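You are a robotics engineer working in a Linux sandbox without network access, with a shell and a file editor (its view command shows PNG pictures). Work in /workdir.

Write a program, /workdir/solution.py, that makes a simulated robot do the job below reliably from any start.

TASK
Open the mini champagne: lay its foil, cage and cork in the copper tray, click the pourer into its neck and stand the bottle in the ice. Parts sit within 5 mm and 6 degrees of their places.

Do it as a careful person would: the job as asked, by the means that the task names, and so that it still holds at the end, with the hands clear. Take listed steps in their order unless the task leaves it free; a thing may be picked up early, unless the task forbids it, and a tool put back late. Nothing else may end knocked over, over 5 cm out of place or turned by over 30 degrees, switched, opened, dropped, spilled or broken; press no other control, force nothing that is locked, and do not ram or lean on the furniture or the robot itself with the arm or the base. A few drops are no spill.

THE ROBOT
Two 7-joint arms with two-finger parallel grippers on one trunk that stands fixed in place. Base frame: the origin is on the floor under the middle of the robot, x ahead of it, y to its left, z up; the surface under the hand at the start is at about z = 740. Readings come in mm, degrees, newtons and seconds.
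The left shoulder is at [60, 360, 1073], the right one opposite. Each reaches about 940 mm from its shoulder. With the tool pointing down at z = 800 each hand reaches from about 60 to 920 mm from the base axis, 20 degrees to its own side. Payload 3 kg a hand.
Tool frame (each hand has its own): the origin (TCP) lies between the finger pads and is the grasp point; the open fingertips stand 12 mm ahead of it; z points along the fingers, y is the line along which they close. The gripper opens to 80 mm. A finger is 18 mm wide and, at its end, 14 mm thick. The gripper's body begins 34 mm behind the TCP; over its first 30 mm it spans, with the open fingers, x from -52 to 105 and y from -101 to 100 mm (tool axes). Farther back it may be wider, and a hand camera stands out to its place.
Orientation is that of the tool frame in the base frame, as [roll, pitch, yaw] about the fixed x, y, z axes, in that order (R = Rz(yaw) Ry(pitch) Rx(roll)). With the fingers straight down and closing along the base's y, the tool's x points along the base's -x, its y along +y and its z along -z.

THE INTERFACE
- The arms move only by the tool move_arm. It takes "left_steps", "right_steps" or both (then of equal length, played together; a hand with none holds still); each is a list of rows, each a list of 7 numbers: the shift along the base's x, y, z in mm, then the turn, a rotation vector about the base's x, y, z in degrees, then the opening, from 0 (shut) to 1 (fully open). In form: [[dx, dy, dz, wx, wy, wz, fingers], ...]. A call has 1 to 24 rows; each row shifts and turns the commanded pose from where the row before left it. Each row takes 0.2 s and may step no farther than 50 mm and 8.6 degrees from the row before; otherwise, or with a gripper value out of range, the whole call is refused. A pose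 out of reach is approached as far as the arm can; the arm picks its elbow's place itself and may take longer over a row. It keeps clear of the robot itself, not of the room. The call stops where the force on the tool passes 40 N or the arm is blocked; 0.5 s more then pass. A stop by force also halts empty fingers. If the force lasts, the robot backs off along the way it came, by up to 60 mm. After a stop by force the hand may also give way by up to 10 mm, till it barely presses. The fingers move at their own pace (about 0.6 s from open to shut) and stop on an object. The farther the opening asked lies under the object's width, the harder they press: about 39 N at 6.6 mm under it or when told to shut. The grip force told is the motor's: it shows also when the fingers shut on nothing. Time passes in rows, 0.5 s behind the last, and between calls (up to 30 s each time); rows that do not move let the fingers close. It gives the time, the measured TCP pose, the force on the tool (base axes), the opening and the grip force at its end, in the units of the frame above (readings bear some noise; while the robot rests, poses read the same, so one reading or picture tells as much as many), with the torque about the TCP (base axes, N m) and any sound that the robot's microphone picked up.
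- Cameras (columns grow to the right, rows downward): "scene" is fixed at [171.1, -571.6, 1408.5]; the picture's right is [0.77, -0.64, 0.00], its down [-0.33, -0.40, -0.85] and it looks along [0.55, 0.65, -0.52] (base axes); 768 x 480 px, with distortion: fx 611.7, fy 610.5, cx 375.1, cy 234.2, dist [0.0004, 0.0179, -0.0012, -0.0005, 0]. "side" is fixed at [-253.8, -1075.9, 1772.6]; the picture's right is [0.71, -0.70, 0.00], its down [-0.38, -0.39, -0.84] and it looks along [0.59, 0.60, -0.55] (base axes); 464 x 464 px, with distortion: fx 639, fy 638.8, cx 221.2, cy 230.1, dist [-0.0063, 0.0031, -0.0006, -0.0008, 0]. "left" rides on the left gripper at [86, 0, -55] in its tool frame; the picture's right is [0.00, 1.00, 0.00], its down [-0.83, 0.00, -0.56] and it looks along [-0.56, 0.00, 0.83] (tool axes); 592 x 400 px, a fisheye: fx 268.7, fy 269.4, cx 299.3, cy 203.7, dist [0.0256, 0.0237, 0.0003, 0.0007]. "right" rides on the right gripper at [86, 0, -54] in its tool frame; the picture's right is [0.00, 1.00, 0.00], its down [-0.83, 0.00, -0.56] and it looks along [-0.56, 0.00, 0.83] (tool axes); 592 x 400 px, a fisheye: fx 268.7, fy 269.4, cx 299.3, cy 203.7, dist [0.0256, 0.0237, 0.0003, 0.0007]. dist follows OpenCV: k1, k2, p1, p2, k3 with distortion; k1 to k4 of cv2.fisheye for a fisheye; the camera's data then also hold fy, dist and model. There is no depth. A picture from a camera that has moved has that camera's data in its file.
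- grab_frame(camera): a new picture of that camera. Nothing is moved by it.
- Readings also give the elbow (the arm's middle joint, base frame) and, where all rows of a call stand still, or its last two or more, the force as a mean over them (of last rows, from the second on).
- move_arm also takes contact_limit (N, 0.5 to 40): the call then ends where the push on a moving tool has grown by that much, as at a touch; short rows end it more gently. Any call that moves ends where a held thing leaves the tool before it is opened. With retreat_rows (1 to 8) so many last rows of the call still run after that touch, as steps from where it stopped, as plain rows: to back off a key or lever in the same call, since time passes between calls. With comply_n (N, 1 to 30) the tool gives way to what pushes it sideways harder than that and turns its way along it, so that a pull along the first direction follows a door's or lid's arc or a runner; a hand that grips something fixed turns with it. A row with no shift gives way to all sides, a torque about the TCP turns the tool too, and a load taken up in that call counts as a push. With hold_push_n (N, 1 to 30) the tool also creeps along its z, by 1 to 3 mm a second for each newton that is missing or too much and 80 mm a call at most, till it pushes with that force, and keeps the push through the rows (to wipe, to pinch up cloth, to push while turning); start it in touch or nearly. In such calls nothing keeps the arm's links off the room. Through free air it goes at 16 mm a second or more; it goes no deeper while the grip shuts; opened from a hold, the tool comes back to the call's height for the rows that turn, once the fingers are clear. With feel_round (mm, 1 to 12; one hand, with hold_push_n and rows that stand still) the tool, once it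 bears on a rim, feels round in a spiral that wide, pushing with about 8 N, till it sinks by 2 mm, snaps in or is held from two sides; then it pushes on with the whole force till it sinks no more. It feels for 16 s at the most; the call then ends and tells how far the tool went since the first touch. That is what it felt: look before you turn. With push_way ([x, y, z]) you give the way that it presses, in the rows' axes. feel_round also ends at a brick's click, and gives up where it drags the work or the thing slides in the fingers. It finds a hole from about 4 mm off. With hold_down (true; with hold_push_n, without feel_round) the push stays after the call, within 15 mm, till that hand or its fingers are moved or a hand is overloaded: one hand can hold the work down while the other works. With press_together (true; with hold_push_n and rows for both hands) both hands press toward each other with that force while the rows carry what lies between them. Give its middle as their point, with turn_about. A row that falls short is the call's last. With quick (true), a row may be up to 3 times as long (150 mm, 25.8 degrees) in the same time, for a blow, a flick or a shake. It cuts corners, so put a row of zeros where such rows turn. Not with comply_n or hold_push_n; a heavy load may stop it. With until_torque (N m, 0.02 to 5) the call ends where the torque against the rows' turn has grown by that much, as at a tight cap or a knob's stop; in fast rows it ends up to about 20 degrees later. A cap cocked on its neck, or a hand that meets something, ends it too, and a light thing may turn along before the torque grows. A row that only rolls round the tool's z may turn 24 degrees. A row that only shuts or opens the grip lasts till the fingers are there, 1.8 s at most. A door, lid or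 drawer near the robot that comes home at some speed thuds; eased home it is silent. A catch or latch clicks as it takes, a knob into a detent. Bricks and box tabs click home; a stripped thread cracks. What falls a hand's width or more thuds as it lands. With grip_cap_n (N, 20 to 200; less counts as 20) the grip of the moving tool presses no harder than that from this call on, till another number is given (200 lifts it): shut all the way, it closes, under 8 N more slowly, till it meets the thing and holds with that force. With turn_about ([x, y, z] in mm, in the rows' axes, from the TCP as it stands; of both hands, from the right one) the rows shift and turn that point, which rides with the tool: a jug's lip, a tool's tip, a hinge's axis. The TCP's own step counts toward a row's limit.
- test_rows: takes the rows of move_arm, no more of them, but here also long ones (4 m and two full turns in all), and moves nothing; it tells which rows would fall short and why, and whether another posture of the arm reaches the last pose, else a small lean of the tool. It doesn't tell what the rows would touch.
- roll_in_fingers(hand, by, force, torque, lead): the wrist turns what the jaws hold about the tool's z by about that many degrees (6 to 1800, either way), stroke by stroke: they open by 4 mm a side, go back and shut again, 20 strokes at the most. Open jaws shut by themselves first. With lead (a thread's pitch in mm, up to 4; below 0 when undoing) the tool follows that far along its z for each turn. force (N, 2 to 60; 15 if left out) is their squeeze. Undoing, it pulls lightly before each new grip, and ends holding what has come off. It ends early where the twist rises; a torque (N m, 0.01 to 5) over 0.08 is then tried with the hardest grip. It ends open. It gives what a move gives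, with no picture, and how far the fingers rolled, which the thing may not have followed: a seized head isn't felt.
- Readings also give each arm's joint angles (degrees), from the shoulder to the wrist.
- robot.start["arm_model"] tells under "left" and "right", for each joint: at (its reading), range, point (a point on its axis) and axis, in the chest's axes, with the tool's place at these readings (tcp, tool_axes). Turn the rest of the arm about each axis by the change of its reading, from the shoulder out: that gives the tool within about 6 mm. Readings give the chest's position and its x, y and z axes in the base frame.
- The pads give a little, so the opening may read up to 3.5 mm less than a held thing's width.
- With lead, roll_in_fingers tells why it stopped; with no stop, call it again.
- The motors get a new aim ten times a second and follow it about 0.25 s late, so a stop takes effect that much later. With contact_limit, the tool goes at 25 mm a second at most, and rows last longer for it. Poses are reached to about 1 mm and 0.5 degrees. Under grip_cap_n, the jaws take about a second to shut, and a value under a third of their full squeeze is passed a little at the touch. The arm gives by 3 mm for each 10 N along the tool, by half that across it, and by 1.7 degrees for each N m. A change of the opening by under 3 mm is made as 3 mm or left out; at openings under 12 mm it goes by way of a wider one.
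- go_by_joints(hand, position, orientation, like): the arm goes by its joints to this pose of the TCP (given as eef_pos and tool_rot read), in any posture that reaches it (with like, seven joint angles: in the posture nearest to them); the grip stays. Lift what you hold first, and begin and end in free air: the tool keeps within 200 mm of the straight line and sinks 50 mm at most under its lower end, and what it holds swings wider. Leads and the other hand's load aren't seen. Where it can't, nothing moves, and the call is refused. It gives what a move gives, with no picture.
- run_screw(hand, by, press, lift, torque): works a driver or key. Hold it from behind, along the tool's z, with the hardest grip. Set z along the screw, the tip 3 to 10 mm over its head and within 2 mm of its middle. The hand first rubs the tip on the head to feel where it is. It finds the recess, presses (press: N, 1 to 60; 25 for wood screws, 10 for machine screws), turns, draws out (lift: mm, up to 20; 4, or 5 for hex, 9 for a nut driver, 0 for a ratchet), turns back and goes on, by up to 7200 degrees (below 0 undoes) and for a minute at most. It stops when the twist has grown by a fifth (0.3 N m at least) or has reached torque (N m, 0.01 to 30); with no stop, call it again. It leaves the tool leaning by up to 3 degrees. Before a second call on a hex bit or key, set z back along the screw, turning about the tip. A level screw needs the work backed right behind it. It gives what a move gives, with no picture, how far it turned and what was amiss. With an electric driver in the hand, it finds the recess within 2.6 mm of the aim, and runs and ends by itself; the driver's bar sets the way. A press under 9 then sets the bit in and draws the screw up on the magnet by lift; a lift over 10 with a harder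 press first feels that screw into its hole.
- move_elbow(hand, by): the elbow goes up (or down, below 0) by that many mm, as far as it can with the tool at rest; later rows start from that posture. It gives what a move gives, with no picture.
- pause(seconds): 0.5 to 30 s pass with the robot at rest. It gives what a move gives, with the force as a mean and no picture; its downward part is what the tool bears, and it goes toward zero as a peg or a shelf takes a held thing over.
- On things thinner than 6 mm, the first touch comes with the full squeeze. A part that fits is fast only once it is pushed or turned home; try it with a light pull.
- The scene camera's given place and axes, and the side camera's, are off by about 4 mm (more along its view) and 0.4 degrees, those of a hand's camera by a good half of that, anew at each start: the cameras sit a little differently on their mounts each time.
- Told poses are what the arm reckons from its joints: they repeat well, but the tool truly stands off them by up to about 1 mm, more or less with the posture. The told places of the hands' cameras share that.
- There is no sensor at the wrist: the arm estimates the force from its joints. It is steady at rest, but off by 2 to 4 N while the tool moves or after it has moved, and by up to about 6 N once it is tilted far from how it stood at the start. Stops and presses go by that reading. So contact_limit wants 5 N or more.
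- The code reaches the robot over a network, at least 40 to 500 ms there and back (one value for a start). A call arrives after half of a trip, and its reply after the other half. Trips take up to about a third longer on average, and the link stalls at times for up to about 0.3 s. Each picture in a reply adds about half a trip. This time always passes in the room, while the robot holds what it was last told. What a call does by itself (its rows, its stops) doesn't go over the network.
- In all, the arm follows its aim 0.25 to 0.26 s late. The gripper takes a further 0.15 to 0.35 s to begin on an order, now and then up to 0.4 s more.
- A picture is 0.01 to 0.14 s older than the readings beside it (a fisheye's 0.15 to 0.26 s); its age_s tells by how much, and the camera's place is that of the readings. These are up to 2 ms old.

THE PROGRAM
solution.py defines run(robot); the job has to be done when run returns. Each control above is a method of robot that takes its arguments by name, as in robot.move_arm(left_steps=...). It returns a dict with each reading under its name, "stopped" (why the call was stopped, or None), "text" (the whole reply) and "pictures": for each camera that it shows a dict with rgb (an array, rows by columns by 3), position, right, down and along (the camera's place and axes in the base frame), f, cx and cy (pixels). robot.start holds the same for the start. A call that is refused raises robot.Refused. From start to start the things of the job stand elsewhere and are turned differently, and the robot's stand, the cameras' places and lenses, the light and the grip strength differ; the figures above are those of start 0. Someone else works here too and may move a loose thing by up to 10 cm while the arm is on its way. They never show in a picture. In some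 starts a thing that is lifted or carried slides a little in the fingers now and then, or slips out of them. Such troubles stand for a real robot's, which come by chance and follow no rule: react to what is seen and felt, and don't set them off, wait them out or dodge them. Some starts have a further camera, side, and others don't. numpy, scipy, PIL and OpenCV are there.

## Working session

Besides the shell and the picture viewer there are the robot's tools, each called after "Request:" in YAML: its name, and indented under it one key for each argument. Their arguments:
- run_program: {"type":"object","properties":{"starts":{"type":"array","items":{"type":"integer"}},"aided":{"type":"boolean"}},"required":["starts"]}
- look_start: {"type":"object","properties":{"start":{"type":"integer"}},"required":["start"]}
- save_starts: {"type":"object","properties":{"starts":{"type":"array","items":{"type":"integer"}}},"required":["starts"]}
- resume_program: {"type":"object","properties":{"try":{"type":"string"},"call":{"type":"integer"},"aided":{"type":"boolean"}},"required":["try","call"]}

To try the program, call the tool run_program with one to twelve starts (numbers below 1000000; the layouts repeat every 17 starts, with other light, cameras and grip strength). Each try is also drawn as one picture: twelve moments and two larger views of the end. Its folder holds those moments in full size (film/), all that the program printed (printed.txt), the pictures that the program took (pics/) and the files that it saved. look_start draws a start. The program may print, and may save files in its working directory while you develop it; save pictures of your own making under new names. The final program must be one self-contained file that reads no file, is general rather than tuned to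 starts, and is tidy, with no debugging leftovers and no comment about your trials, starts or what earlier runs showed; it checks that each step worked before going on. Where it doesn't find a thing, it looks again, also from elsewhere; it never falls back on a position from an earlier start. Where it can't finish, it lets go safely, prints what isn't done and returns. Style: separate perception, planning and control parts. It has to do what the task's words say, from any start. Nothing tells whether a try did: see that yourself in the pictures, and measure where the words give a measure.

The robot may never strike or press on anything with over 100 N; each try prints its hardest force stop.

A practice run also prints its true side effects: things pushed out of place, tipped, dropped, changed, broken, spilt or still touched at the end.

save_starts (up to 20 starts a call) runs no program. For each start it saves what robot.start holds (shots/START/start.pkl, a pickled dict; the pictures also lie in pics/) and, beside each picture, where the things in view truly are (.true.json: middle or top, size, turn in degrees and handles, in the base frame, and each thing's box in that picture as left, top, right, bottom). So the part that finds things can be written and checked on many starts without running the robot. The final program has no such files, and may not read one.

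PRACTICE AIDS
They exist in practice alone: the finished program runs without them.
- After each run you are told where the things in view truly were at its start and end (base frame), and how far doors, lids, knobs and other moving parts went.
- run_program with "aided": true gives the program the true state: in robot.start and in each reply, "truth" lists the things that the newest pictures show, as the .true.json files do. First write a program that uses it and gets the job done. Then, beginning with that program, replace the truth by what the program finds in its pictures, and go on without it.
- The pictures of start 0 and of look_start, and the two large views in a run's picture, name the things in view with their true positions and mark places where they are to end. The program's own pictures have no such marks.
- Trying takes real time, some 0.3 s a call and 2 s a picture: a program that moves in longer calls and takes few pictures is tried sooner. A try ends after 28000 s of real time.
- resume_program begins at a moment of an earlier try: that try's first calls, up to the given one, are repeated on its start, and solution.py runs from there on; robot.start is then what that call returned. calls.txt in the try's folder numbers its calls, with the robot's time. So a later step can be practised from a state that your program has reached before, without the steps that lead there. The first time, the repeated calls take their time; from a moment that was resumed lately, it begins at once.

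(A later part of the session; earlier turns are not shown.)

```bash
cd /workdir && ls -la . src dev && cat src/a_base.py src/b_kit.py
```

```text
.:
total 60
drwxr-xr-x  9 agent agent 4096 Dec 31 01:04 .
drwxr-xr-x 22 root  root  4096 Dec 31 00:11 ..
drwxr-xr-x  2 agent agent 4096 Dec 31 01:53 dev
-rw-r--r--  1 agent agent  771 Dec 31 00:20 mont.py
drwxr-xr-x  2 agent agent 4096 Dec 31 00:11 pics
drwxr-xr-x 16 agent agent 4096 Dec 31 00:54 runs
drwxr-xr-x 79 agent agent 4096 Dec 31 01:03 shots
-rw-r--r--  1 agent agent 5655 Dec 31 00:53 solution.py
drwxr-xr-x  2 agent agent 4096 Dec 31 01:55 src
drwxr-xr-x  3 agent agent 4096 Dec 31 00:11 start0
-rw-r--r--  1 agent agent  856 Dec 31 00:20 tools_list.py
drwxr-xr-x  2 agent agent 4096 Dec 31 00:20 view

dev:
total 196
drwxr-xr-x 2 agent agent  4096 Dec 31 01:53 .
drwxr-xr-x 9 agent agent  4096 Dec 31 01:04 ..
-rw-r--r-- 1 agent agent 25697 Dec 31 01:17 cal.pkl
-rw-r--r-- 1 agent agent  2421 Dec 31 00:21 camlib.py
-rw-r--r-- 1 agent agent   387 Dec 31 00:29 cmp.py
-rw-r--r-- 1 agent agent  2343 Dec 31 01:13 col.py
-rw-r--r-- 1 agent agent  2803 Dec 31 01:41 dbg.py
-rw-r--r-- 1 agent agent   602 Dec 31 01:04 f1.py
-rw-r--r-- 1 agent agent  2322 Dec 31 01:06 f2.py
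-rw-r--r-- 1 agent agent   814 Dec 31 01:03 fing.py
-rw-r--r-- 1 agent agent  3526 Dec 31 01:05 fit0.py
-rw-r--r-- 1 agent agent   973 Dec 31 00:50 hand.py
-rw-r--r-- 1 agent agent   592 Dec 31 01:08 k1.py
-rw-r--r-- 1 agent agent  1690 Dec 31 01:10 k2.py
-rw-r--r-- 1 agent agent  1325 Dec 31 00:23 kin.py
-rw-r--r-- 1 agent agent   855 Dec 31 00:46 lay.py
-rw-r--r-- 1 agent agent   697 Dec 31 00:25 leaf.py
-rw-r--r-- 1 agent agent   396 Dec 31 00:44 leaf2.py
-rw-r--r-- 1 agent agent  1579 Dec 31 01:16 lib.py
-rw-r--r-- 1 agent agent   630 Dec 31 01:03 mount.py
-rw-r--r-- 1 agent agent   461 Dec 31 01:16 p1.py
-rw-r--r-- 1 agent agent  1517 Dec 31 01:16 p2.py
-rw-r--r-- 1 agent agent  1093 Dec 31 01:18 p3.py
-rw-r--r-- 1 agent agent   758 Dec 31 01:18 p4.py
-rw-r--r-- 1 agent agent  1559 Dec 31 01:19 p5.py
-rw-r--r-- 1 agent agent  1468 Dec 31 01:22 p6.py
-rw-r--r-- 1 agent agent  1526 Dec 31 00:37 prof.py
-rw-r--r-- 1 agent agent  3697 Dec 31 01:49 q1.py
-rw-r--r-- 1 agent agent   276 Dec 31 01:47 q1all.sh
-rw-r--r-- 1 agent agent  1119 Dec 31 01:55 q2.py
-rw-r--r-- 1 agent agent   696 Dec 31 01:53 q3.py
-rw-r--r-- 1 agent agent  1426 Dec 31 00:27 reach.py
-rw-r--r-- 1 agent agent  1255 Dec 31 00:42 room.py
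-rw-r--r-- 1 agent agent   782 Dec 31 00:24 x1.py
-rw-r--r-- 1 agent agent  1193 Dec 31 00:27 x2.py
-rw-r--r-- 1 agent agent  1806 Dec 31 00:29 x3.py
-rw-r--r-- 1 agent agent  1798 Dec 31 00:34 x4.py
-rw-r--r-- 1 agent agent   843 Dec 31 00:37 x5.py
-rw-r--r-- 1 agent agent   681 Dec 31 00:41 x6.py
-rw-r--r-- 1 agent agent  2072 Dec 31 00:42 x7.py
-rw-r--r-- 1 agent agent  1067 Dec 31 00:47 x8.py
-rw-r--r-- 1 agent agent  3362 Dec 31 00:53 x9.py
-rw-r--r-- 1 agent agent  2293 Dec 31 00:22 xlib.py

src:
total 88
drwxr-xr-x 2 agent agent  4096 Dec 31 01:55 .
drwxr-xr-x 9 agent agent  4096 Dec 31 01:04 ..
-rw-r--r-- 1 agent agent  3854 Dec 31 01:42 a_base.py
-rw-r--r-- 1 agent agent  8485 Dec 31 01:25 b_kit.py
-rw-r--r-- 1 agent agent 28938 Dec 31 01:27 c_see.py
-rw-r--r-- 1 agent agent 30996 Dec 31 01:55 d_plan.py
"""Opens a mini champagne: foil, cage and cork go to their places in the tray, the pourer is
clicked into the neck, and the bottle is stood in the ice.

Lengths are in mm, angles in degrees, forces in newtons; places are in the robot's base frame.
"""
from copy import copy
from dataclasses import dataclass, replace
from functools import cache
from itertools import islice, product

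import cv2
import numpy as np
from scipy.ndimage import binary_closing, distance_transform_edt, gaussian_filter1d
from scipy.spatial.transform import Rotation

# ======================================================================================
# Geometry
# ======================================================================================

EX, EY, UP = np.eye(3)


def unit(v):
    return v / np.maximum(np.linalg.norm(v, axis=-1, keepdims=True), 1e-9)


def wrap(angle):
    return (angle + 180) % 360 - 180


def turn(vector):
    """Rotation matrices of rotation vectors."""
    vector = np.asarray(vector, float)
    flat = Rotation.from_rotvec(vector.reshape(-1, 3), degrees=True).as_matrix()
    return flat.reshape(vector.shape + (3,))


def turn_of(matrix):
    """Rotation vectors of rotation matrices."""
    return Rotation.from_matrix(matrix.reshape(-1, 3, 3)).as_rotvec(degrees=True).reshape(matrix.shape[:-1])


def about(axis, angle):
    return turn(np.multiply.outer(angle, axis))


def bearing(v):
    return np.degrees(np.arctan2(v[..., 1], v[..., 0]))


def towards(angle):
    return about(UP, angle)[..., 0]


def angle_between(a, b):
    return np.degrees(np.arccos(np.clip(np.sum(a * b, -1), -1, 1)))


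def level_distance(a, b):
    return np.linalg.norm((np.asarray(a) - b)[..., :2], axis=-1)


def lattice(*axes):
    """All combinations of the values given for each axis, one to a row."""
    return np.stack(np.meshgrid(*axes, indexing='ij'), -1).reshape(-1, len(axes)).astype(float)


class Pose:
    """A place with axes (the columns of `axes`), or a stack of them."""

    def __init__(self, at=(0, 0, 0), axes=np.eye(3)):
        at, axes = np.asarray(at, float), np.asarray(axes, float)
        stack = np.broadcast_shapes(at.shape[:-1], axes.shape[:-2])
        self.at = np.broadcast_to(at, stack + (3,))
        self.axes = np.broadcast_to(axes, stack + (3, 3))

    def __getitem__(self, index):
        return Pose(self.at[index], self.axes[index])

    def __len__(self):
        return len(self.at)

    def __matmul__(self, other):
        return Pose(self.at + (self.axes @ other.at[..., None])[..., 0], self.axes @ other.axes)

    def inverse(self):
        back = np.swapaxes(self.axes, -1, -2)
        return Pose(-(back @ self.at[..., None])[..., 0], back)

    def shifted(self, by):
        return Pose(self.at + by, self.axes)

    def place(self, points):
        """Rows of local points in the outer frame."""
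        return points @ np.swapaxes(self.axes, -1, -2) + self.at[..., None, :]

    def local(self, points):
        """Outer points in this (single) pose's frame."""
        return (points - self.at) @ self.axes

    def step_to(self, goal):
        """The shift and the rotation vector that lead to `goal`."""
        return goal.at - self.at, turn_of(goal.axes @ np.swapaxes(self.axes, -1, -2))

    def near(self, other, shift, angle):
        return all(np.linalg.norm(step) < limit for step, limit in zip(self.step_to(other), (shift, angle)))

    def flat(self):
        return Pose(self.at.reshape(-1, 3), self.axes.reshape(-1, 3, 3))

    @property
    def z(self):
        return self.axes[..., 2]

    @property
    def yaw(self):
        return bearing(self.axes[..., 0])


def join(poses):
    """One stack of all these poses and stacks."""
    stacks = [pose.flat() for pose in poses]
    return Pose(np.concatenate([s.at for s in stacks]), np.concatenate([s.axes for s in stacks]))

# ======================================================================================
# Shapes of the kit and of the hand
# ======================================================================================

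TABLE = 740.0


class Solid:
    """A slab with rounded corners: a box, cylinder, ring or ball, as its measures say."""

    def __init__(self, pose, half, corner=0.0, wall=0.0, pad=0.0):
        self.pose, self.half, self.corner, self.wall, self.pad = pose, np.asarray(half, float), corner, wall, pad

    def moved(self, pose):
        return Solid(pose @ self.pose, self.half, self.corner, self.wall, self.pad)

    def bounds(self):
        extent = np.abs(self.pose.axes) @ self.half + self.pad
        return self.pose.at - extent, self.pose.at + extent

    def distance(self, points):
        out = np.abs(self.pose.local(points)) - self.half
        x, y, z = out[..., 0] + self.corner, out[..., 1] + self.corner, out[..., 2]
        side = np.hypot(np.maximum(x, 0), np.maximum(y, 0)) + np.minimum(np.maximum(x, y), 0) - self.corner
        if self.wall:
            side = np.maximum(side, -side - self.wall)
        return np.hypot(np.maximum(side, 0), np.maximum(z, 0)) + np.minimum(np.maximum(side, z), 0) - self.pad

    def entry(self, eye, rays):
        """How far each ray from `eye` goes before it meets the solid's outer surface."""
        eye, rays, half = self.pose.local(eye), rays @ self.pose.axes + 1e-9, self.half + self.pad
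        ends = np.stack([(-half - eye) / rays, (half - eye) / rays])
        near, far = ends.min(0).max(-1), ends.max(0).min(-1)
        if self.corner + self.pad == half[0]:
            curved = np.array([1, 1, self.pad > 0])
            a, b = (rays * rays) @ curved, (rays * eye) @ curved
            root = np.sqrt(np.maximum(b * b - a * ((eye * eye) @ curved - half[0] ** 2), 0))
            near, far = np.maximum(near, (-b - root) / a), np.minimum(far, (-b + root) / a)
        return np.where((near < far) & (near > 0), near, np.inf)

    def skin(self, spacing):
        """Points on the surface of a box or cylinder."""
        points = lattice(*[np.linspace(-h, h, int(np.ceil(2 * h / spacing)) + 1) for h in self.half])
        points = points[np.any(np.abs(points) > self.half - 1e-6, axis=1)]
        if self.corner:
            points[:, :2] *= (self.corner / np.maximum(level_distance(points, 0), self.corner))[:, None]
        return self.pose.place(points)


def box(low, high):
    low, high = np.array(low, float), np.array(high, float)
    return Solid(Pose((low + high) / 2), (high - low) / 2)


def drum(radius, low, high, wall=0.0, x=0.0):
    return Solid(Pose((x, 0, (low + high) / 2)), (radius, radius, (high - low) / 2), radius, wall)


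def ball(centre, radius):
    return Solid(Pose(centre), (0, 0, 0), pad=radius)


class Round:
    """A turned shape. Its profile runs from the foot up: (height, radius, paint from there on)."""

    def __init__(self, name, profile):
        self.name = name
        self.heights, self.radii = np.array([row[:2] for row in profile], float).T
        self.paints = [row[2] for row in profile]
        self.length, self.radius = self.heights[-1], self.radii.max()
        bands = zip(self.heights, self.heights[1:], self.radii, self.radii[1:])
        self.solids = [drum(max(r0, r1), h0, h1) for h0, h1, r0, r1 in bands if h1 > h0]

    def radius_at(self, height):
        return np.interp(height, self.heights, self.radii)

    def middle(self, pose):
        return pose.at + pose.z * self.length / 2

    def rise(self, axis):
        """How high the foot's centre is when the shape rests with its axis along `axis`."""
        up = np.asarray(axis)[..., 2:]
        return np.max(self.radii * np.sqrt(np.maximum(1 - up * up, 0)) - self.heights * up, axis=-1)

    def resting(self, middle, axes, ground):
        """The pose with these axes and its middle over `middle` that rests on the ground."""
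        at = middle - axes[..., 2] * self.length / 2
        return Pose(at * (1, 1, 0) + np.multiply.outer(ground + self.rise(axes[..., 2]), UP), axes)


BOTTLE = Round('bottle', [(0, 28, 'glass'), (95, 28, 'glass'), (105, 26.5, 'glass'), (122, 21.5, 'dark'),
                          (132, 18.5, 'gold'), (150, 15, 'gold'), (173, 13, 'glass'), (181, 13.5, 'glass'),
                          (186, 13.5, 'glass'), (190, 12.5, 'glass')])
FOIL = Round('foil', [(0, 17.7, 'red'), (3, 17.7, 'gold'), (40, 17.7, 'gold'), (42.5, 15.5, 'gold')])
CAGE = Round('cage', [(0, 15.5, None), (26, 15.5, 'gold'), (35, 15.5, 'gold')])
CORK = Round('cork', [(0, 8.7, 'cork'), (16, 8.7, 'cork'), (16, 13, 'cork'), (31, 13, 'cork'), (34, 11, 'cork')])
POURER = Round('pourer', [(0, 8.2, 'dark'), (18, 8.2, 'dark'), (18, 13.5, 'copper'), (35, 13.5, 'copper'),
                          (40, 7.5, 'copper'), (57, 6.5, 'copper'), (68, 8, 'copper')])
STAND = Round('stand', [(0, 22, 'cork'), (21, 22, 'cork')])


class Tray:
    """The tray with its ice bucket; x runs from the bucket to the flat part."""
    name = 'tray'
    half, corner, rim, floor = np.array([130.0, 75.0]), 20.0, 18.0, 4.0
    bucket_x, bucket_radius, bucket_top = -55.0, 62.0, 96.0
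    ice, well_radius, well_floor = 88.0, 30.0, 16.0
    solids = [Solid(Pose((0, 0, rim / 2)), (*half, rim / 2), corner, wall=8),
              Solid(Pose((0, 0, 0)), (*half, floor / 2), corner),
              drum(bucket_radius, 0, bucket_top, wall=bucket_radius - well_radius, x=bucket_x)]


class Leaflet:
    """The board with the instructions; it leans back, towards its +y, from its lower edge."""
    name = 'leaflet'
    half_width, slope = 210.0, about(EX, -30) @ UP
    solids = [Solid(Pose(153 * slope + 6 * EY, about(EX, -30)), (half_width, 8, 153)), box((-half_width, 0, 0), (half_width, 193, 12))]


TRAY, LEAFLET = Tray(), Leaflet()
HEAD_DOWN = about(EX, 180)

# How high each part sits on its base, and where the leaflet puts each thing in the tray.
SEATS = {(FOIL, BOTTLE): 170, (CAGE, BOTTLE): 175, (CORK, BOTTLE): 174, (POURER, BOTTLE): 172, (POURER, STAND): 3}
IN_TRAY = {FOIL: Pose((40, 35, TRAY.floor)), CAGE: Pose((95, 25, TRAY.floor)),
           CORK: Pose((65, -35, TRAY.floor + CORK.length), HEAD_DOWN),
           BOTTLE: Pose((TRAY.bucket_x, 0, TRAY.well_floor))}

LABEL_BEARING, LABEL_SPAN, LABEL_HEIGHTS = -90.0, 150.0, (32, 44, 56, 68)


@cache
def dressed(base, parts):
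    """The outer shape of a thing with these parts on it."""
    if not parts:
        return base
    layers = [(base, 0)] + [(part, SEATS[part, base]) for part in parts]
    bands = [(h0 + seat, h1 + seat, r0, r1, paint) for shape, seat in layers
             for h0, h1, r0, r1, paint in zip(shape.heights, shape.heights[1:], shape.radii, shape.radii[1:], shape.paints)
             if h1 > h0 and paint]
    levels, profile = np.unique([band[:2] for band in bands]), []
    for span in zip(levels, levels[1:]):
        radii, paint = max(((np.interp(span, band[:2], band[2:4]), band[4]) for band in bands if band[0] < np.mean(span) < band[1]),
                           key=lambda layer: layer[0].sum())
        if profile and abs(profile[-1][1] - radii[0]) < 0.01:
            profile.pop()
        elif profile and profile[-1][1] < radii[0]:
            profile[-1] = (*profile[-1][:2], paint)
        profile += [(span[0], radii[0], paint), (span[1], radii[1], paint)]
    return Round(base.name, profile)


FULL_OPENING = 80.0
CAMERA = Pose((86, 0, -55), about(EY, -34))
HAND_BODY = [box((-17, -101, -52), (17, 101, -34)), box((-25, -101, -72), (25, 101, -52)),
             box((-32, -101, -110), (32, 101, -72)), box((-28, -95, -150), (28, 95, -110)),
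             box((-52, -16, -81), (-25, 16, -45)), drum(44, -207, -108),
             Solid(Pose((91, 0, -67), CAMERA.axes), (14, 13, 14)),
             Solid(Pose((55, 0, -85), about(EY, -24)), (28, 5, 5))]


def fingers(width):
    return [box(*np.sort([(-9, side * (width / 2 + gap), z0), (9, side * (width / 2 + thick), z1)], axis=0))
            for side in (1, -1) for gap, thick, z0, z1 in ((0, 15, -12, 12), (6, 26, -34, -12))]


def hand_solids(tool, width):
    return [solid.moved(tool) for solid in HAND_BODY + fingers(width)]


def hand_frame(heading, tilt):
    """Tool axes that point down, tilted about the closing line towards `heading`.

    The camera is on the side away from `heading`: underneath for a positive tilt.
    """
    return about(UP, heading) @ about(EY, -np.asarray(tilt, float)) @ np.diag([-1.0, 1.0, -1.0])
```

```bash
cd /workdir && cat src/c_see.py
```

```text
# ======================================================================================
# Perception
# ======================================================================================

PAINTS = ('copper', 'cork', 'gold', 'red', 'ice', 'glass', 'dark', 'light', 'busy', 'label')
LENS_FIELD = 60.0       # half the angle of the lens's picture circle
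RING = towards(np.arange(0.0, 360.0, 7.5))
HEADINGS = np.arange(0.0, 360.0, 10.0)
CELL = 10.0
AREA_X, AREA_Y = np.arange(150, 1100, CELL), np.arange(-700, 550, CELL)
AREA = lattice(AREA_X, AREA_Y, [TABLE])      # the part of the table's plane that the arms could reach


def ramp(value, zero, one):
    return np.clip((value - zero) / (one - zero), 0, 1)


def blurred(image, sigma):
    return cv2.GaussianBlur(image, (0, 0), sigma)


def sort_colours(image):
    """How well each pixel of a white-balanced picture matches each paint."""
    hue, saturation, value = cv2.split(cv2.cvtColor(blurred(image, 0.7), cv2.COLOR_RGB2HSV))

    def tint(middle, width, least):
        return ramp(np.abs(wrap(hue - middle)), 1.25 * width, 0.75 * width) * ramp(saturation, 0.6 * least, 1.2 * least)

    level = np.log(value + 0.02)
    dark = ramp(level, np.log(0.45), np.log(0.17))
    busy = ramp(blurred(np.abs(level - blurred(level, 2)), 4), 0.012, 0.035)
    label = tint(38, 16, 0.12) * ramp(saturation, 0.45, 0.35) * (1 - dark)
    cork = tint(28, 7, 0.32)
    gold = np.maximum(tint(44, 9, 0.3), 0.5 * cork)     # where gold mirrors copper it looks like cork
    glass = np.maximum(tint(120, 45, 0.09), 0.7 * dark)
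    return np.dstack([tint(11, 10, 0.24), cork, gold, tint(356, 10, 0.45), tint(208, 18, 0.1) * (1 - dark), glass, dark,
                      ramp(level, np.log(0.35), np.log(0.9)), busy, label])


class View:
    """A picture from a hand's fisheye camera. `blockers` are the solids that may hide things in it."""

    def __init__(self, picture, mount_error=Pose(), blockers=()):
        axes = np.array([picture[key] for key in ('right', 'down', 'along')], float).T
        self.pose = Pose(picture['position'], Rotation.from_matrix(axes).as_matrix()) @ mount_error
        self.eye = self.pose.at
        self.focal = np.array([picture['f'], picture['fy']])
        self.centre = np.array([picture['cx'], picture['cy']])
        self.angles = np.linspace(0, np.pi, 1000)
        self.spans = self.angles * np.polyval([*picture['dist'][3::-1], 1], np.minimum(self.angles, 1.3) ** 2)
        image = np.asarray(picture['rgb'], np.float32) / 255
        self.size = np.array(image.shape[1::-1])
        middling = image[::4, ::4][np.abs(image[::4, ::4].mean(-1) - 0.55) < 0.33]
        self.image = image / np.median(middling / middling.mean(-1, keepdims=True), axis=0)
        self.paints = sort_colours(self.image)
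        # One ray for each block of 4 x 4 pixels, and how far the camera sees along it.
        blocks = (np.dstack(np.meshgrid(*[np.arange(1.5, n + 1, 4) for n in self.size], indexing='ij')) - self.centre) / self.focal
        angle = np.interp(np.linalg.norm(blocks, axis=-1, keepdims=True), self.spans, self.angles)
        self.rays = np.dstack([unit(blocks) * np.sin(angle), np.cos(angle)]) @ self.pose.axes.T
        self.sight = np.where(np.degrees(angle[..., 0]) < LENS_FIELD, np.inf, 0)
        self.sight = self.behind(blockers).sight

    def behind(self, solids, blank=False):
        """This view with more solids in the way; with `blank`, their pixels show nothing at any distance."""
        view = copy(self)
        view.sight = self.sight.copy()
        for solid in solids:
            way, size = solid.pose.at - self.eye, np.linalg.norm(solid.half) + solid.pad
            aimed = (self.rays @ way > np.sqrt(max(way @ way - size * size, 0))) | (way @ way < size * size)
            entry = solid.entry(self.eye, self.rays[aimed])
            view.sight[aimed] = np.minimum(view.sight[aimed], np.where(blank & np.isfinite(entry), 0, entry))
        return view

    def project(self, points):
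        local = self.pose.local(points)
        off = np.hypot(local[..., 0], local[..., 1]) + 1e-9
        span = np.interp(np.arctan2(off, local[..., 2]), self.angles, self.spans)
        return local[..., :2] * (span / off)[..., None] * self.focal + self.centre

    def index(self, pixels):
        return np.moveaxis(np.clip(np.rint(pixels), 0, self.size - 1).astype(int), -1, 0)

    def shows(self, points, pixels):
        u, v = self.index(pixels)
        inside = (np.minimum(u, v) > 2) & (u < self.size[0] - 3) & (v < self.size[1] - 3)
        return inside & (np.linalg.norm(points - self.eye, axis=-1) < self.sight[u // 4, v // 4])

    def paint(self, pixels, paints):
        u, v = self.index(pixels)
        return self.paints[v, u, paints]

    def read(self, points, paints):
        """The match with the paints at these points (zero if hidden), and which points are in sight."""
        pixels = self.project(points)
        shown = self.shows(points, pixels)
        return self.paint(pixels, paints) * shown, shown

    def colours(self, pixels):
        return cv2.remap(self.image, pixels.astype(np.float32), None, cv2.INTER_LINEAR, borderMode=cv2.BORDER_REPLICATE)


class Appearance:
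    """What a thing looks like.

    `probes` gives points that should show their paint (marked 1) and points that should not (0);
    `outline` gives points on its edges, with the edge's direction, the outward direction and the paint.
    """

    def match(self, poses, views):
        """From 0 to 1: how well the views show the thing at each of these poses."""
        sums = np.zeros((2, len(poses), 2))
        for view in views:
            points, paints, wanted = self.probes(poses, view.eye)
            sums += np.array(view.read(points, paints)) @ np.stack([wanted / wanted.sum(), (1 - wanted) / (1 - wanted).sum()], 1)
        inside, outside = (sums[0] / np.maximum(sums[1], (0.5, 0.2))).T
        return inside - outside

    def share_shown(self, pose, view):
        points, paints, wanted = self.probes(pose[None], view.eye)
        return view.read(points, paints)[1][0, wanted > 0].mean()

    def search(self, poses, views, step, swing=0.0):
        """The best matching pose near any of the given ones, and its match."""
        poses = poses[np.argsort(-self.match(poses, views))[:12]]
        moves = lattice((0, -1, 1), (0, -1, 1), (0, -1, 1) if swing else (0,))
        for scale in (0.6, 0.4, 0.25, 0.15):
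            pivots = poses.place(self.pivot[None])
            near = Pose(pivots + moves * (step, step, 0) * scale, about(UP, moves[:, 2] * swing * scale))
            near = near @ poses[:, None].shifted(-pivots)
            values = self.match(near.flat(), views).reshape(len(poses), -1)
            poses = near[np.arange(len(poses)), values.argmax(1)]
        return poses[values.max(1).argmax()], values.max()

    def fit(self, pose, views, spread, frame=np.eye(3), blurs=(5, 2.5, 1.2, 0.8)):
        """The pose whose outline lies on the edges in the views, and the share of it that found an edge.

        `spread` tells how far the pose may be off, in shifts along and turns about the axes of `frame`.
        """
        pivot = pose.place(self.pivot[None])[0]
        stiffness, change = np.asarray(spread, float) ** -2, np.zeros(6)

        def posed(by):
            return Pose(pivot + by[..., :3] @ frame.T, turn(by[..., 3:] @ frame.T)) @ pose.shifted(-pivot)

        for blur in blurs:
            offsets = np.arange(-3 * blur - 4, 3 * blur + 4.1, 0.5)
            variants = posed(change + np.vstack([np.zeros(6), 0.1 * np.eye(6)]))
            slopes, strength = map(np.concatenate, zip(*[self.edges(variants, view, offsets, blur) for view in views]))
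            step = np.zeros(6)
            for _ in range(12):
                weights = strength * np.exp(-0.5 * ((offsets - (slopes @ step)[:, None]) / blur) ** 2)
                mass = weights.sum(1)
                trust, aim = mass / (mass + 0.6), weights @ offsets / (mass + 1e-9)
                pull = slopes.T * trust / (blur * blur * max(len(mass) / 60, 1))
                step = np.linalg.solve(pull @ slopes + np.diag(stiffness), pull @ aim - stiffness * change)
            change += step
        return posed(change), np.sum(mass > 0.3) / max(len(mass), 20)

    def edges(self, variants, view, offsets, blur):
        """For each outline point: how the variants move it, and the edge strength across it."""
        points, along, outward, paints = self.outline(variants[0], view.eye)
        places = variants[0].place(points)
        pixels = view.project(places)
        shown = view.shows(places, pixels)
        if not shown.any():
            return np.zeros((0, 6)), np.zeros((0, len(offsets)))
        points, along, outward, paints, pixels = (a[shown] for a in (points, along, outward, paints, pixels))
        ahead, aside = (view.project(variants[0].place(points + 0.2 * way)) - pixels for way in (along, outward))
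        across = unit(ahead)[:, ::-1] * (1, -1)
        across *= np.sign(np.sum(across * aside, 1, keepdims=True))
        slopes = np.sum((view.project(variants[1:].place(points)) - pixels) * across, -1).T / 0.1
        profile = pixels[:, None] + offsets[:, None] * across[:, None]
        contrast = np.linalg.norm(gaussian_filter1d(view.colours(profile), max(1.4, blur / 1.5), axis=1, order=1), axis=2)
        inner, outer = (view.paint(profile + side * across[:, None], paints[:, None]) for side in (-2.2, 2.2))
        strength = contrast * ramp(inner - outer, 0.05, 0.45)
        return slopes, (strength / (strength.max(1, keepdims=True) + 0.005)) ** 2


class RoundAppearance(Appearance):
    """A turned shape, of which only the part above the height `above` counts."""

    def __init__(self, shape, above=0.0):
        self.shape, self.above = shape, above
        self.pivot = UP * (above + shape.length) / 2
        self.paints = np.array([PAINTS.index(paint) if paint else -1 for paint in shape.paints])
        self.inside, self.outside = [], []
        for low, high, paint in zip(shape.heights, shape.heights[1:], self.paints):
            count = int(np.ceil((high - low) / max(8, shape.length / 12)))
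            for height in low + (np.arange(count) + 0.5) * (high - low) / max(count, 1):
                radius = shape.radius_at(height)
                if height > above and paint >= 0:
                    self.inside += [(0.55 * radius, 0, height, paint)]
                    self.inside += [(0.3 * radius, side * 0.65 * radius, height, paint) for side in (-1, 1)]
                    self.outside += [(0, side * (radius + 4.5), height, paint) for side in (-1, 1)]
        top, foot = self.inside[-1][3], self.inside[0][3]
        self.inside += [(x * 0.6 * shape.radii[-1], 0, shape.length - 1, top) for x in (-1, 0, 1)]
        self.outside += [(-shape.radii[-1] - 3, side * 4, shape.length + 3, top) for side in (-1, 1)]
        if not above:
            foot_ends = [(shape.radii[0] + 3, -3)] + [(shape.radii[0], 4), (shape.radii[0], 12)] * (not shape.paints[0])
            self.outside += [(x, side * 4, z, foot) for x, z in foot_ends for side in (-1, 1)]

    def probes(self, poses, eye):
        side = unit(np.cross(poses.z, eye - poses.at))
        facing = Pose(poses.at, np.stack([np.cross(side, poses.z), side, poses.z], -1))
        probes = np.array(self.inside + self.outside)
        wanted = 1.0 * (np.arange(len(probes)) < len(self.inside))
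        from_below = np.sum((eye - self.shape.middle(poses)) * poses.z, -1) < 0
        flip = np.where(np.outer(from_below, 1 - wanted)[..., None] * EX > 0, -1, 1)
        return facing.place(probes[:, :3] * flip), probes[:, 3].astype(int), wanted

    def outline(self, pose, eye):
        eye, shape = pose.local(eye), self.shape
        heights = np.concatenate([[0], shape.heights, [shape.length]])
        radii = np.concatenate([[0], shape.radii, [0]])
        paints = np.concatenate([self.paints[:1], self.paints[:-1], self.paints[-2:-1]])
        out, up = unit(np.stack([np.diff(heights), -np.diff(radii)], 1)).T
        limit = (out * radii[:-1] + up * (heights[:-1] - eye[2]))
        facing = np.outer(out, RING @ eye) > limit[:, None]
        edges = []
        for i in np.flatnonzero(paints >= 0):
            ends = [(radii[j], heights[j]) for j in (i, i + 1)]
            slant = np.subtract(*ends[::-1])
            if abs(limit[i]) < out[i] * np.hypot(*eye[:2]):
                spread = np.degrees(np.arccos(limit[i] / (out[i] * np.hypot(*eye[:2]))))
                count = int(np.linalg.norm(slant) // 2) + 1
                for way in towards(bearing(eye) + np.array([-spread, spread])):
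                    for radius, height in ends[0] + np.outer((np.arange(count) + 0.5) / count, slant):
                        edges.append((way * radius + UP * height, unit(way * slant[0] + UP * slant[1]), way * out[i] + UP * up[i], paints[i]))
            for (radius, height), other, sign in zip(ends, (i - 1, i + 1), (-1, 1)):
                if radius:
                    away = unit(sign * slant)
                    for way in RING[facing[i] & (~facing[other] | (paints[other] != paints[i]))][::2 if radius < 16 else 1]:
                        edges.append((way * radius + UP * height, np.cross(UP, way), way * away[0] + UP * away[1], paints[i]))
        points, along, outward, paints = map(np.array, zip(*edges))
        sights = points + unit(eye - points) * np.linspace(2, 1.2 * shape.length, 40)[:, None, None]
        solid = self.paints[np.searchsorted(shape.heights, sights[..., 2]) - 1] >= 0
        within = solid & (np.hypot(sights[..., 0], sights[..., 1]) < np.interp(sights[..., 2], shape.heights, shape.radii, 0, 0) - 0.3)
        keep = ~within.any(0) & (points[:, 2] >= self.above)
        return points[keep], along[keep], outward[keep], paints[keep]


def edge(start, end, outward, paint, spacing):
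    """Rows of point, direction, outward direction and paint along a straight edge."""
    start, end = np.array(start, float), np.array(end, float)
    count = max(int(np.linalg.norm(end - start) / spacing), 1)
    return [(start + (end - start) * (i + 0.5) / count, unit(end - start), np.array(outward, float), PAINTS.index(paint))
            for i in range(count)]


class EdgedAppearance(Appearance):
    """A thing whose edges are the same from wherever it is seen."""

    def __init__(self, edges, pivot, margin, extra=()):
        self.edges_, self.pivot = tuple(map(np.array, zip(*edges))), np.array(pivot, float)
        self.marks = [(point + side * margin * outward, paint, side < 0)
                      for point, _, outward, paint in edges[::3] for side in (-1, 1)] + list(extra)

    def probes(self, poses, eye):
        points, paints, wanted = map(np.array, zip(*self.marks))
        return poses.place(points), paints, 1.0 * wanted

    def outline(self, pose, eye):
        return self.edges_


def pad_appearance(mount):
    """The dark pads of the fully open fingers, in the tool's frame."""
    edges = []
    for side in (1, -1):
        for start, end, outward in (((8.8, 42, 9.9), (8.8, 48.6, 9.9), UP), ((8.8, 49.6, 8.9), (8.8, 49.6, -3.6), EY),
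                                    ((6.8, 48.6, -5.2), (-7.8, 48.6, -5.2), EY), ((-8.8, 47.6, -5.2), (-8.8, 41.5, -5.2), -UP)):
            edges += edge(*np.array([start, end, outward]) * (1, side, 1), 'dark', 0.8)
    return EdgedAppearance(edges, mount, 1.0)


def calibrate_camera(picture, tool):
    """How a hand's camera sits off its told place, from where it sees the hand's own pads."""
    view = View(picture)
    pads = pad_appearance(tool.local(view.eye))
    guesses = tool @ Pose(lattice(*[np.arange(-8.0, 8.1)] * 3))
    seen, _ = pads.fit(guesses[pads.match(guesses, [view]).argmax()], [view], (3, 3, 3, 0.2, 0.2, 0.2), tool.axes, (2, 1.2, 0.8))
    return view.pose.inverse() @ tool @ seen.inverse() @ view.pose


class TrayAppearance(Appearance):
    """The tray's rim and the bucket's wall: two sections (outward, up), each swept round a track."""
    pivot = np.array([TRAY.bucket_x, 0, 0])
    rim = [(-1.0, 0.3), (0, 2), (0, 16.5), (-1, 18)], [(-2.5, 18), (-3.5, 16.5), (-6.5, 4)]
    wall = [(52, 4), (62, 94), (61.5, 96)], [(59.5, 96), (57.5, 88)]

    def __init__(self):
        corners = np.repeat(np.array([(1, 1), (-1, 1), (-1, -1), (1, -1)]) * (TRAY.half - TRAY.corner), 4, axis=0)
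        angles = (np.arange(4)[:, None] * 90 + np.arange(0, 91, 30)).ravel()
        track = [(*corner, 0, angle) for corner, angle in zip(corners, angles)]
        for a, b, angle in zip(corners[3::4], np.roll(corners, -4, 0)[::4], angles[3::4]):
            track += [(*point, 0, angle) for point in np.linspace(a, b, int(np.linalg.norm(b - a) / 7))[1:-1]]
        self.normals = towards(np.array(track)[:, 3])
        self.track = np.array(track)[:, :3] + TRAY.corner * self.normals
        marks = {('ice', 1): self.pivot + 46 * RING[::4] + 88 * UP, ('ice', 0): self.pivot + 74 * RING[::6] + 96 * UP,
                 ('dark', 1): lattice((30, 70, 110), (-52, 0, 52), (TRAY.floor,)),
                 ('copper', 1): (self.track - 2 * self.normals + 12 * UP)[::4],
                 ('dark', 0): (self.track + 20 * self.normals)[1::8], ('copper', 0): (self.track + 12 * self.normals + 9 * UP)[::8]}
        self.marks = [(point, PAINTS.index(paint), wanted) for (paint, wanted), points in marks.items() for point in points]

    probes = EdgedAppearance.probes

    def outline(self, pose, eye):
        eye, edges = pose.local(eye), []
        for track, normals, sections in ((self.track, self.normals, self.rim), (self.pivot, RING, self.wall)):
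            for section, sign in zip(map(np.array, sections), (1, -1)):
                points = track + section[:, :1, None] * normals + section[:, 1:, None] * UP
                lean = np.arctan2(np.sum((points - eye) * normals, -1), eye[2] - points[..., 2])
                points = points[np.argmax(sign * lean, 0), np.arange(len(normals))]
                seen = drum(59 if track is self.track else 50, 0, 96, x=TRAY.bucket_x).entry(eye, unit(points - eye))
                keep = (seen > np.linalg.norm(points - eye, axis=1)) | (points[:, 2] > 80)
                edges.append((points[keep], np.cross(UP, normals)[keep], sign * normals[keep], np.zeros(keep.sum(), int)))
        return tuple(map(np.concatenate, zip(*edges)))

    def guesses(self, views):
        ice = sum(view.read(AREA[:, None] + 46 * RING[::4] + 88 * UP, PAINTS.index('ice'))[0].sum(1) for view in views)
        return (Pose(AREA[np.argsort(-ice)[:30], None], about(UP, HEADINGS)) @ Pose(-self.pivot)).flat()


def leaflet_appearance():
    """The leaflet's light, printed face against the table; the origin is under its lower edge."""
    half, slope = LEAFLET.half_width, LEAFLET.slope
    edges = edge((-half, 0, 3), (half, 0, 3), -slope, 'light', 7)
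    for side in (-half, half):
        edges += edge((side, 0, 3), side * EX + 3 * UP + 150 * slope, np.sign(side) * EX, 'light', 7)
    face = [(x * EX + up * slope, PAINTS.index('busy'), 1) for x, up in lattice(np.linspace(-170, 170, 6), (50, 130, 210))]
    return EdgedAppearance(edges, (0, 0, 0), 11, face)


@cache
def appearance_of(shape, above=0.0):
    return TrayAppearance() if shape is TRAY else leaflet_appearance() if shape is LEAFLET else RoundAppearance(shape, above)


def plain_surface(view, seeds):
    """For each point of AREA: 1 if the view shows the plain surface that the seeds lie on, -1 if not, 0 if hidden."""
    level = np.log(blurred(view.image, 1.2) + 0.02)
    plain = (np.hypot(*np.gradient(level.mean(2))) < 0.02) & (np.ptp(level, axis=2) < 0.16)
    _, patches = cv2.connectedComponents(cv2.erode(plain.astype(np.uint8), np.ones((3, 3))), connectivity=4)
    points = np.vstack([seeds, AREA])
    pixels = view.project(points)
    shown, (u, v) = view.shows(points, pixels), view.index(pixels)
    patch, level = patches[v, u] * shown, level[v, u].mean(-1)
    sown = np.flatnonzero(patch[:len(seeds)])
    if len(sown) < 8:
        return np.zeros(len(AREA))
    unusual = np.abs(level - np.median(level[sown]))
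    same = np.isin(patch, patch[sown][unusual[sown] < 0.15]) & (unusual < 0.45)
    return np.where(same, 1, -1 * shown)[len(seeds):]


def label_evidence(pose, view):
    """For each degree round the bottle: above zero where the view shows the label, below where it shows glass."""
    normals = towards(np.arange(360.0))
    points = pose.place((BOTTLE.radius * normals[:, None] + np.outer(LABEL_HEIGHTS, UP)).reshape(-1, 3))
    label, shown = (a.reshape(360, -1) for a in view.read(points, PAINTS.index('label')))
    eye = pose.local(view.eye)
    face_on = ramp(normals @ unit(eye * (1, 1, 0)) - BOTTLE.radius / np.hypot(*eye[:2]), 0.25, 0.7)
    return face_on * np.sum(2 * label - shown, 1) * np.hypot(*eye[:2]) / np.linalg.norm(eye) ** 2


def resting_poses(shape, middles, ground):
    """The ways in which a loose part may rest with its middle over these points: a stack for each way."""
    lying = about(UP, HEADINGS[::2]) @ about(EY, 90)
    return [shape.resting(middles[:, None], axes, ground[:, None]).flat() for axes in (np.eye(3)[None], HEAD_DOWN[None], lying)]


class Scene:
    """What is known of the things and of the table."""
    FOUND = 0.45    # the least match at which a thing counts as seen

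    def __init__(self):
        self.poses = {}     # of the things that stand by themselves
        self.bases = {FOIL: BOTTLE, CAGE: BOTTLE, CORK: BOTTLE, POURER: STAND}
        self.sightings = {}
        self.label = np.zeros(360)
        self.bare = np.zeros(len(AREA))

    def whole(self, thing):
        return self.bases.get(thing, thing)

    def pose(self, thing):
        base = self.whole(thing)
        return self.poses[base] @ Pose(UP * SEATS.get((thing, base), 0))

    def shape(self, thing):
        return dressed(thing, tuple(part for part, base in self.bases.items() if base is thing))

    def solids(self, *without):
        things = [t for t in (*self.poses, *self.bases) if self.whole(t) in self.poses and not {t, self.whole(t)} & {*without}]
        return [solid.moved(self.pose(thing)) for thing in things for solid in thing.solids]

    def put(self, thing, pose):
        """Notes that a thing has come to stand somewhere else."""
        self.take(thing)
        self.poses[thing] = pose

    def take(self, thing):
        self.sightings.pop(self.whole(thing), None)
        self.bases.pop(thing, None)
        self.poses.pop(thing, None)

    def ground(self, points):
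        """The height of what a part would rest on at these points."""
        local = self.poses[TRAY].local(points)
        in_tray = np.all(np.abs(local[:, :2]) < TRAY.half, axis=1)
        return TABLE + np.where(level_distance(local, (TRAY.bucket_x, 0, 0)) < TRAY.bucket_radius - 8, TRAY.ice, TRAY.floor * in_tray)

    def room(self, without):
        """For each point of AREA: how far it is from the table's edge and from anything else on the table."""
        bare = binary_closing(self.bare.reshape(len(AREA_X), -1) > 0, iterations=1).ravel()
        room = distance_transform_edt(bare.reshape(len(AREA_X), -1)).ravel() * CELL
        for solid in self.solids(without):
            room = np.minimum(room, solid.distance(AREA + 10 * UP))
        return room

    def map_table(self, view):
        tray = appearance_of(TRAY)
        seeds = self.poses[TRAY].place(tray.track + 30 * tray.normals)
        self.bare += plain_surface(view.behind(self.solids()), seeds)
        for thing, pose in self.poses.items():
            footprint = np.min([solid.distance(pose.local(AREA)) for solid in thing.solids], axis=0)
            self.bare[footprint < 18] = 1

    def in_sight(self, thing, view):
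        view = view.behind(self.solids(thing))
        return appearance_of(self.shape(thing)).share_shown(self.poses[thing], view) > 0.55

    def refine(self, thing, pose, views, above=0.0):
        if thing in (TRAY, LEAFLET):
            spread = (4, 4, 0.7, 0.1, 0.1, 2)
        elif thing in (BOTTLE, STAND):
            spread = (4, 4, 0.7, 0.4, 0.4, 0.001)
        else:
            spread = (4, 4, 0.7, 0.5, 0.5, 0.001) if abs(pose.z[2]) > 0.7 else (4, 4, 0.7, 0.001, 8, 8)
        frame = np.eye(3) if abs(pose.z[2]) > 0.7 else about(UP, bearing(pose.z))
        return appearance_of(self.shape(thing), above).fit(pose, views, spread, frame)

    def confirm(self, thing, view):
        """Measures a thing at about its known place. False if it is not there."""
        appearance, known = appearance_of(self.shape(thing)), self.poses[thing]
        view = view.behind(self.solids(thing))
        if abs(known.z[2]) > 0.9:
            known = Pose(known.at, turn(np.degrees(np.cross(known.z, UP * np.sign(known.z[2])))) @ known.axes)
        swing = 4 if thing in (TRAY, LEAFLET) else 20 if abs(known.z[2]) < 0.7 else 0
        pose, match = appearance.search(known.shifted(lattice(*[(0, -5, 5, -10, 10)] * 2, [0])), [view], 5, swing)
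        if match < self.FOUND:
            return False
        pose, _ = self.refine(thing, pose, [view])
        earlier = self.sightings.get(thing, [])[-2:] if pose.near(known, 5, 12) else []
        if earlier:
            pose, _ = self.refine(thing, known, earlier + [view])
        self.note(thing, pose, earlier + [view])
        return True

    def note(self, thing, pose, views):
        known = self.poses.get(thing)
        moved = known is None or not pose.near(known, 6, 5)
        if thing is TRAY and known is not None and moved:
            for other in [t for t in IN_TRAY if t in self.poses and self.ground(self.poses[t].at[None])[0] > TABLE]:
                self.put(other, pose @ known.inverse() @ self.poses[other])
        if thing is BOTTLE:
            self.label = self.label * (not moved) + sum(label_evidence(pose, view) for view in views[-1 if not moved else 0:])
            stripe = ramp(np.abs(wrap(np.arange(360) - LABEL_BEARING)), LABEL_SPAN / 2 + 2, LABEL_SPAN / 2 - 2)
            score = np.array([self.label @ np.roll(stripe, shift) for shift in range(360)])
            best = towards(np.arange(360.0)[score > score.max() - 0.01 * np.ptp(score) - 1e-9])
            shift = int(np.rint(bearing(best.sum(0))))
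            pose, self.label = pose @ Pose(axes=about(UP, shift)), np.roll(self.label, -shift)
        self.poses[thing], self.sightings[thing] = pose, views

    def find(self, thing, views):
        """Looks for a thing anywhere in the views. False if it is not seen."""
        appearance = appearance_of(self.shape(thing))
        clear = [view.behind(self.solids(thing, TRAY), blank=True).behind(self.solids(thing)) for view in views]
        if thing is TRAY:
            ways = [(appearance.guesses(views), 10)]
        elif thing is LEAFLET:
            around = AREA[::2][np.abs(level_distance(AREA[::2], self.poses[TRAY].at) - 205) < 125]
            around = around[np.rint(around[:, 0] / CELL) % 2 == 0]
            facing = bearing(around - self.poses[TRAY].at)[:, None] - 90 + np.arange(-60, 61, 8)
            ways = [(Pose(around[:, None], about(UP, facing)).flat(), 8)]
        elif thing in (BOTTLE, STAND):
            ways = [(Pose(AREA), 0)]
        else:
            middles = (AREA[:, None] + lattice(*[(0, CELL / 2)] * 2, [0])).reshape(-1, 3)
            ground = self.ground(middles)
            probes = middles[:, None] + (ground[:, None] - TABLE + np.array([14, 30]))[..., None] * UP
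            paint = PAINTS.index(thing.paints[-1])
            likely = np.argsort(-sum(view.read(probes, paint)[0].max(1) for view in clear))[:600]
            ways = list(zip(resting_poses(thing, middles[likely], ground[likely]), (0, 0, 20)))
        found = []
        for guesses, swing in ways:
            pose, match = appearance.search(guesses, clear, 22 if thing is LEAFLET else CELL, swing)
            if match > self.FOUND:
                pose, support = self.refine(thing, pose, clear)
                if support > 0.4:
                    found.append((support + appearance.match(pose[None], clear)[0], pose))
        if found:
            self.note(thing, max(found, key=lambda way: way[0])[1], [view.behind(self.solids(thing)) for view in views])
        return bool(found)

    def in_hand(self, shape, held, tool, view):
        """The pose in the tool's frame at which the view shows a held thing, or None."""
        appearance = appearance_of(shape)
        slides = lattice(np.arange(-6, 7, 3), np.arange(-12, 13, 3), np.arange(-30, 31, 7.5))
        guesses = tool @ Pose(np.outer(slides[:, 0], EX) + np.outer(slides[:, 1], UP), about(EY, slides[:, 2])) @ held
        match = appearance.match(guesses, [view])
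        if match.max() < self.FOUND:
            return None
        guess = guesses[np.argmax(match - 0.1 * np.linalg.norm(slides / (12, 12, 30), axis=1))]
        return tool.inverse() @ appearance.fit(guess, [view], (3, 0.7, 3, 0.7, 3, 0.7), tool.axes)[0]
```

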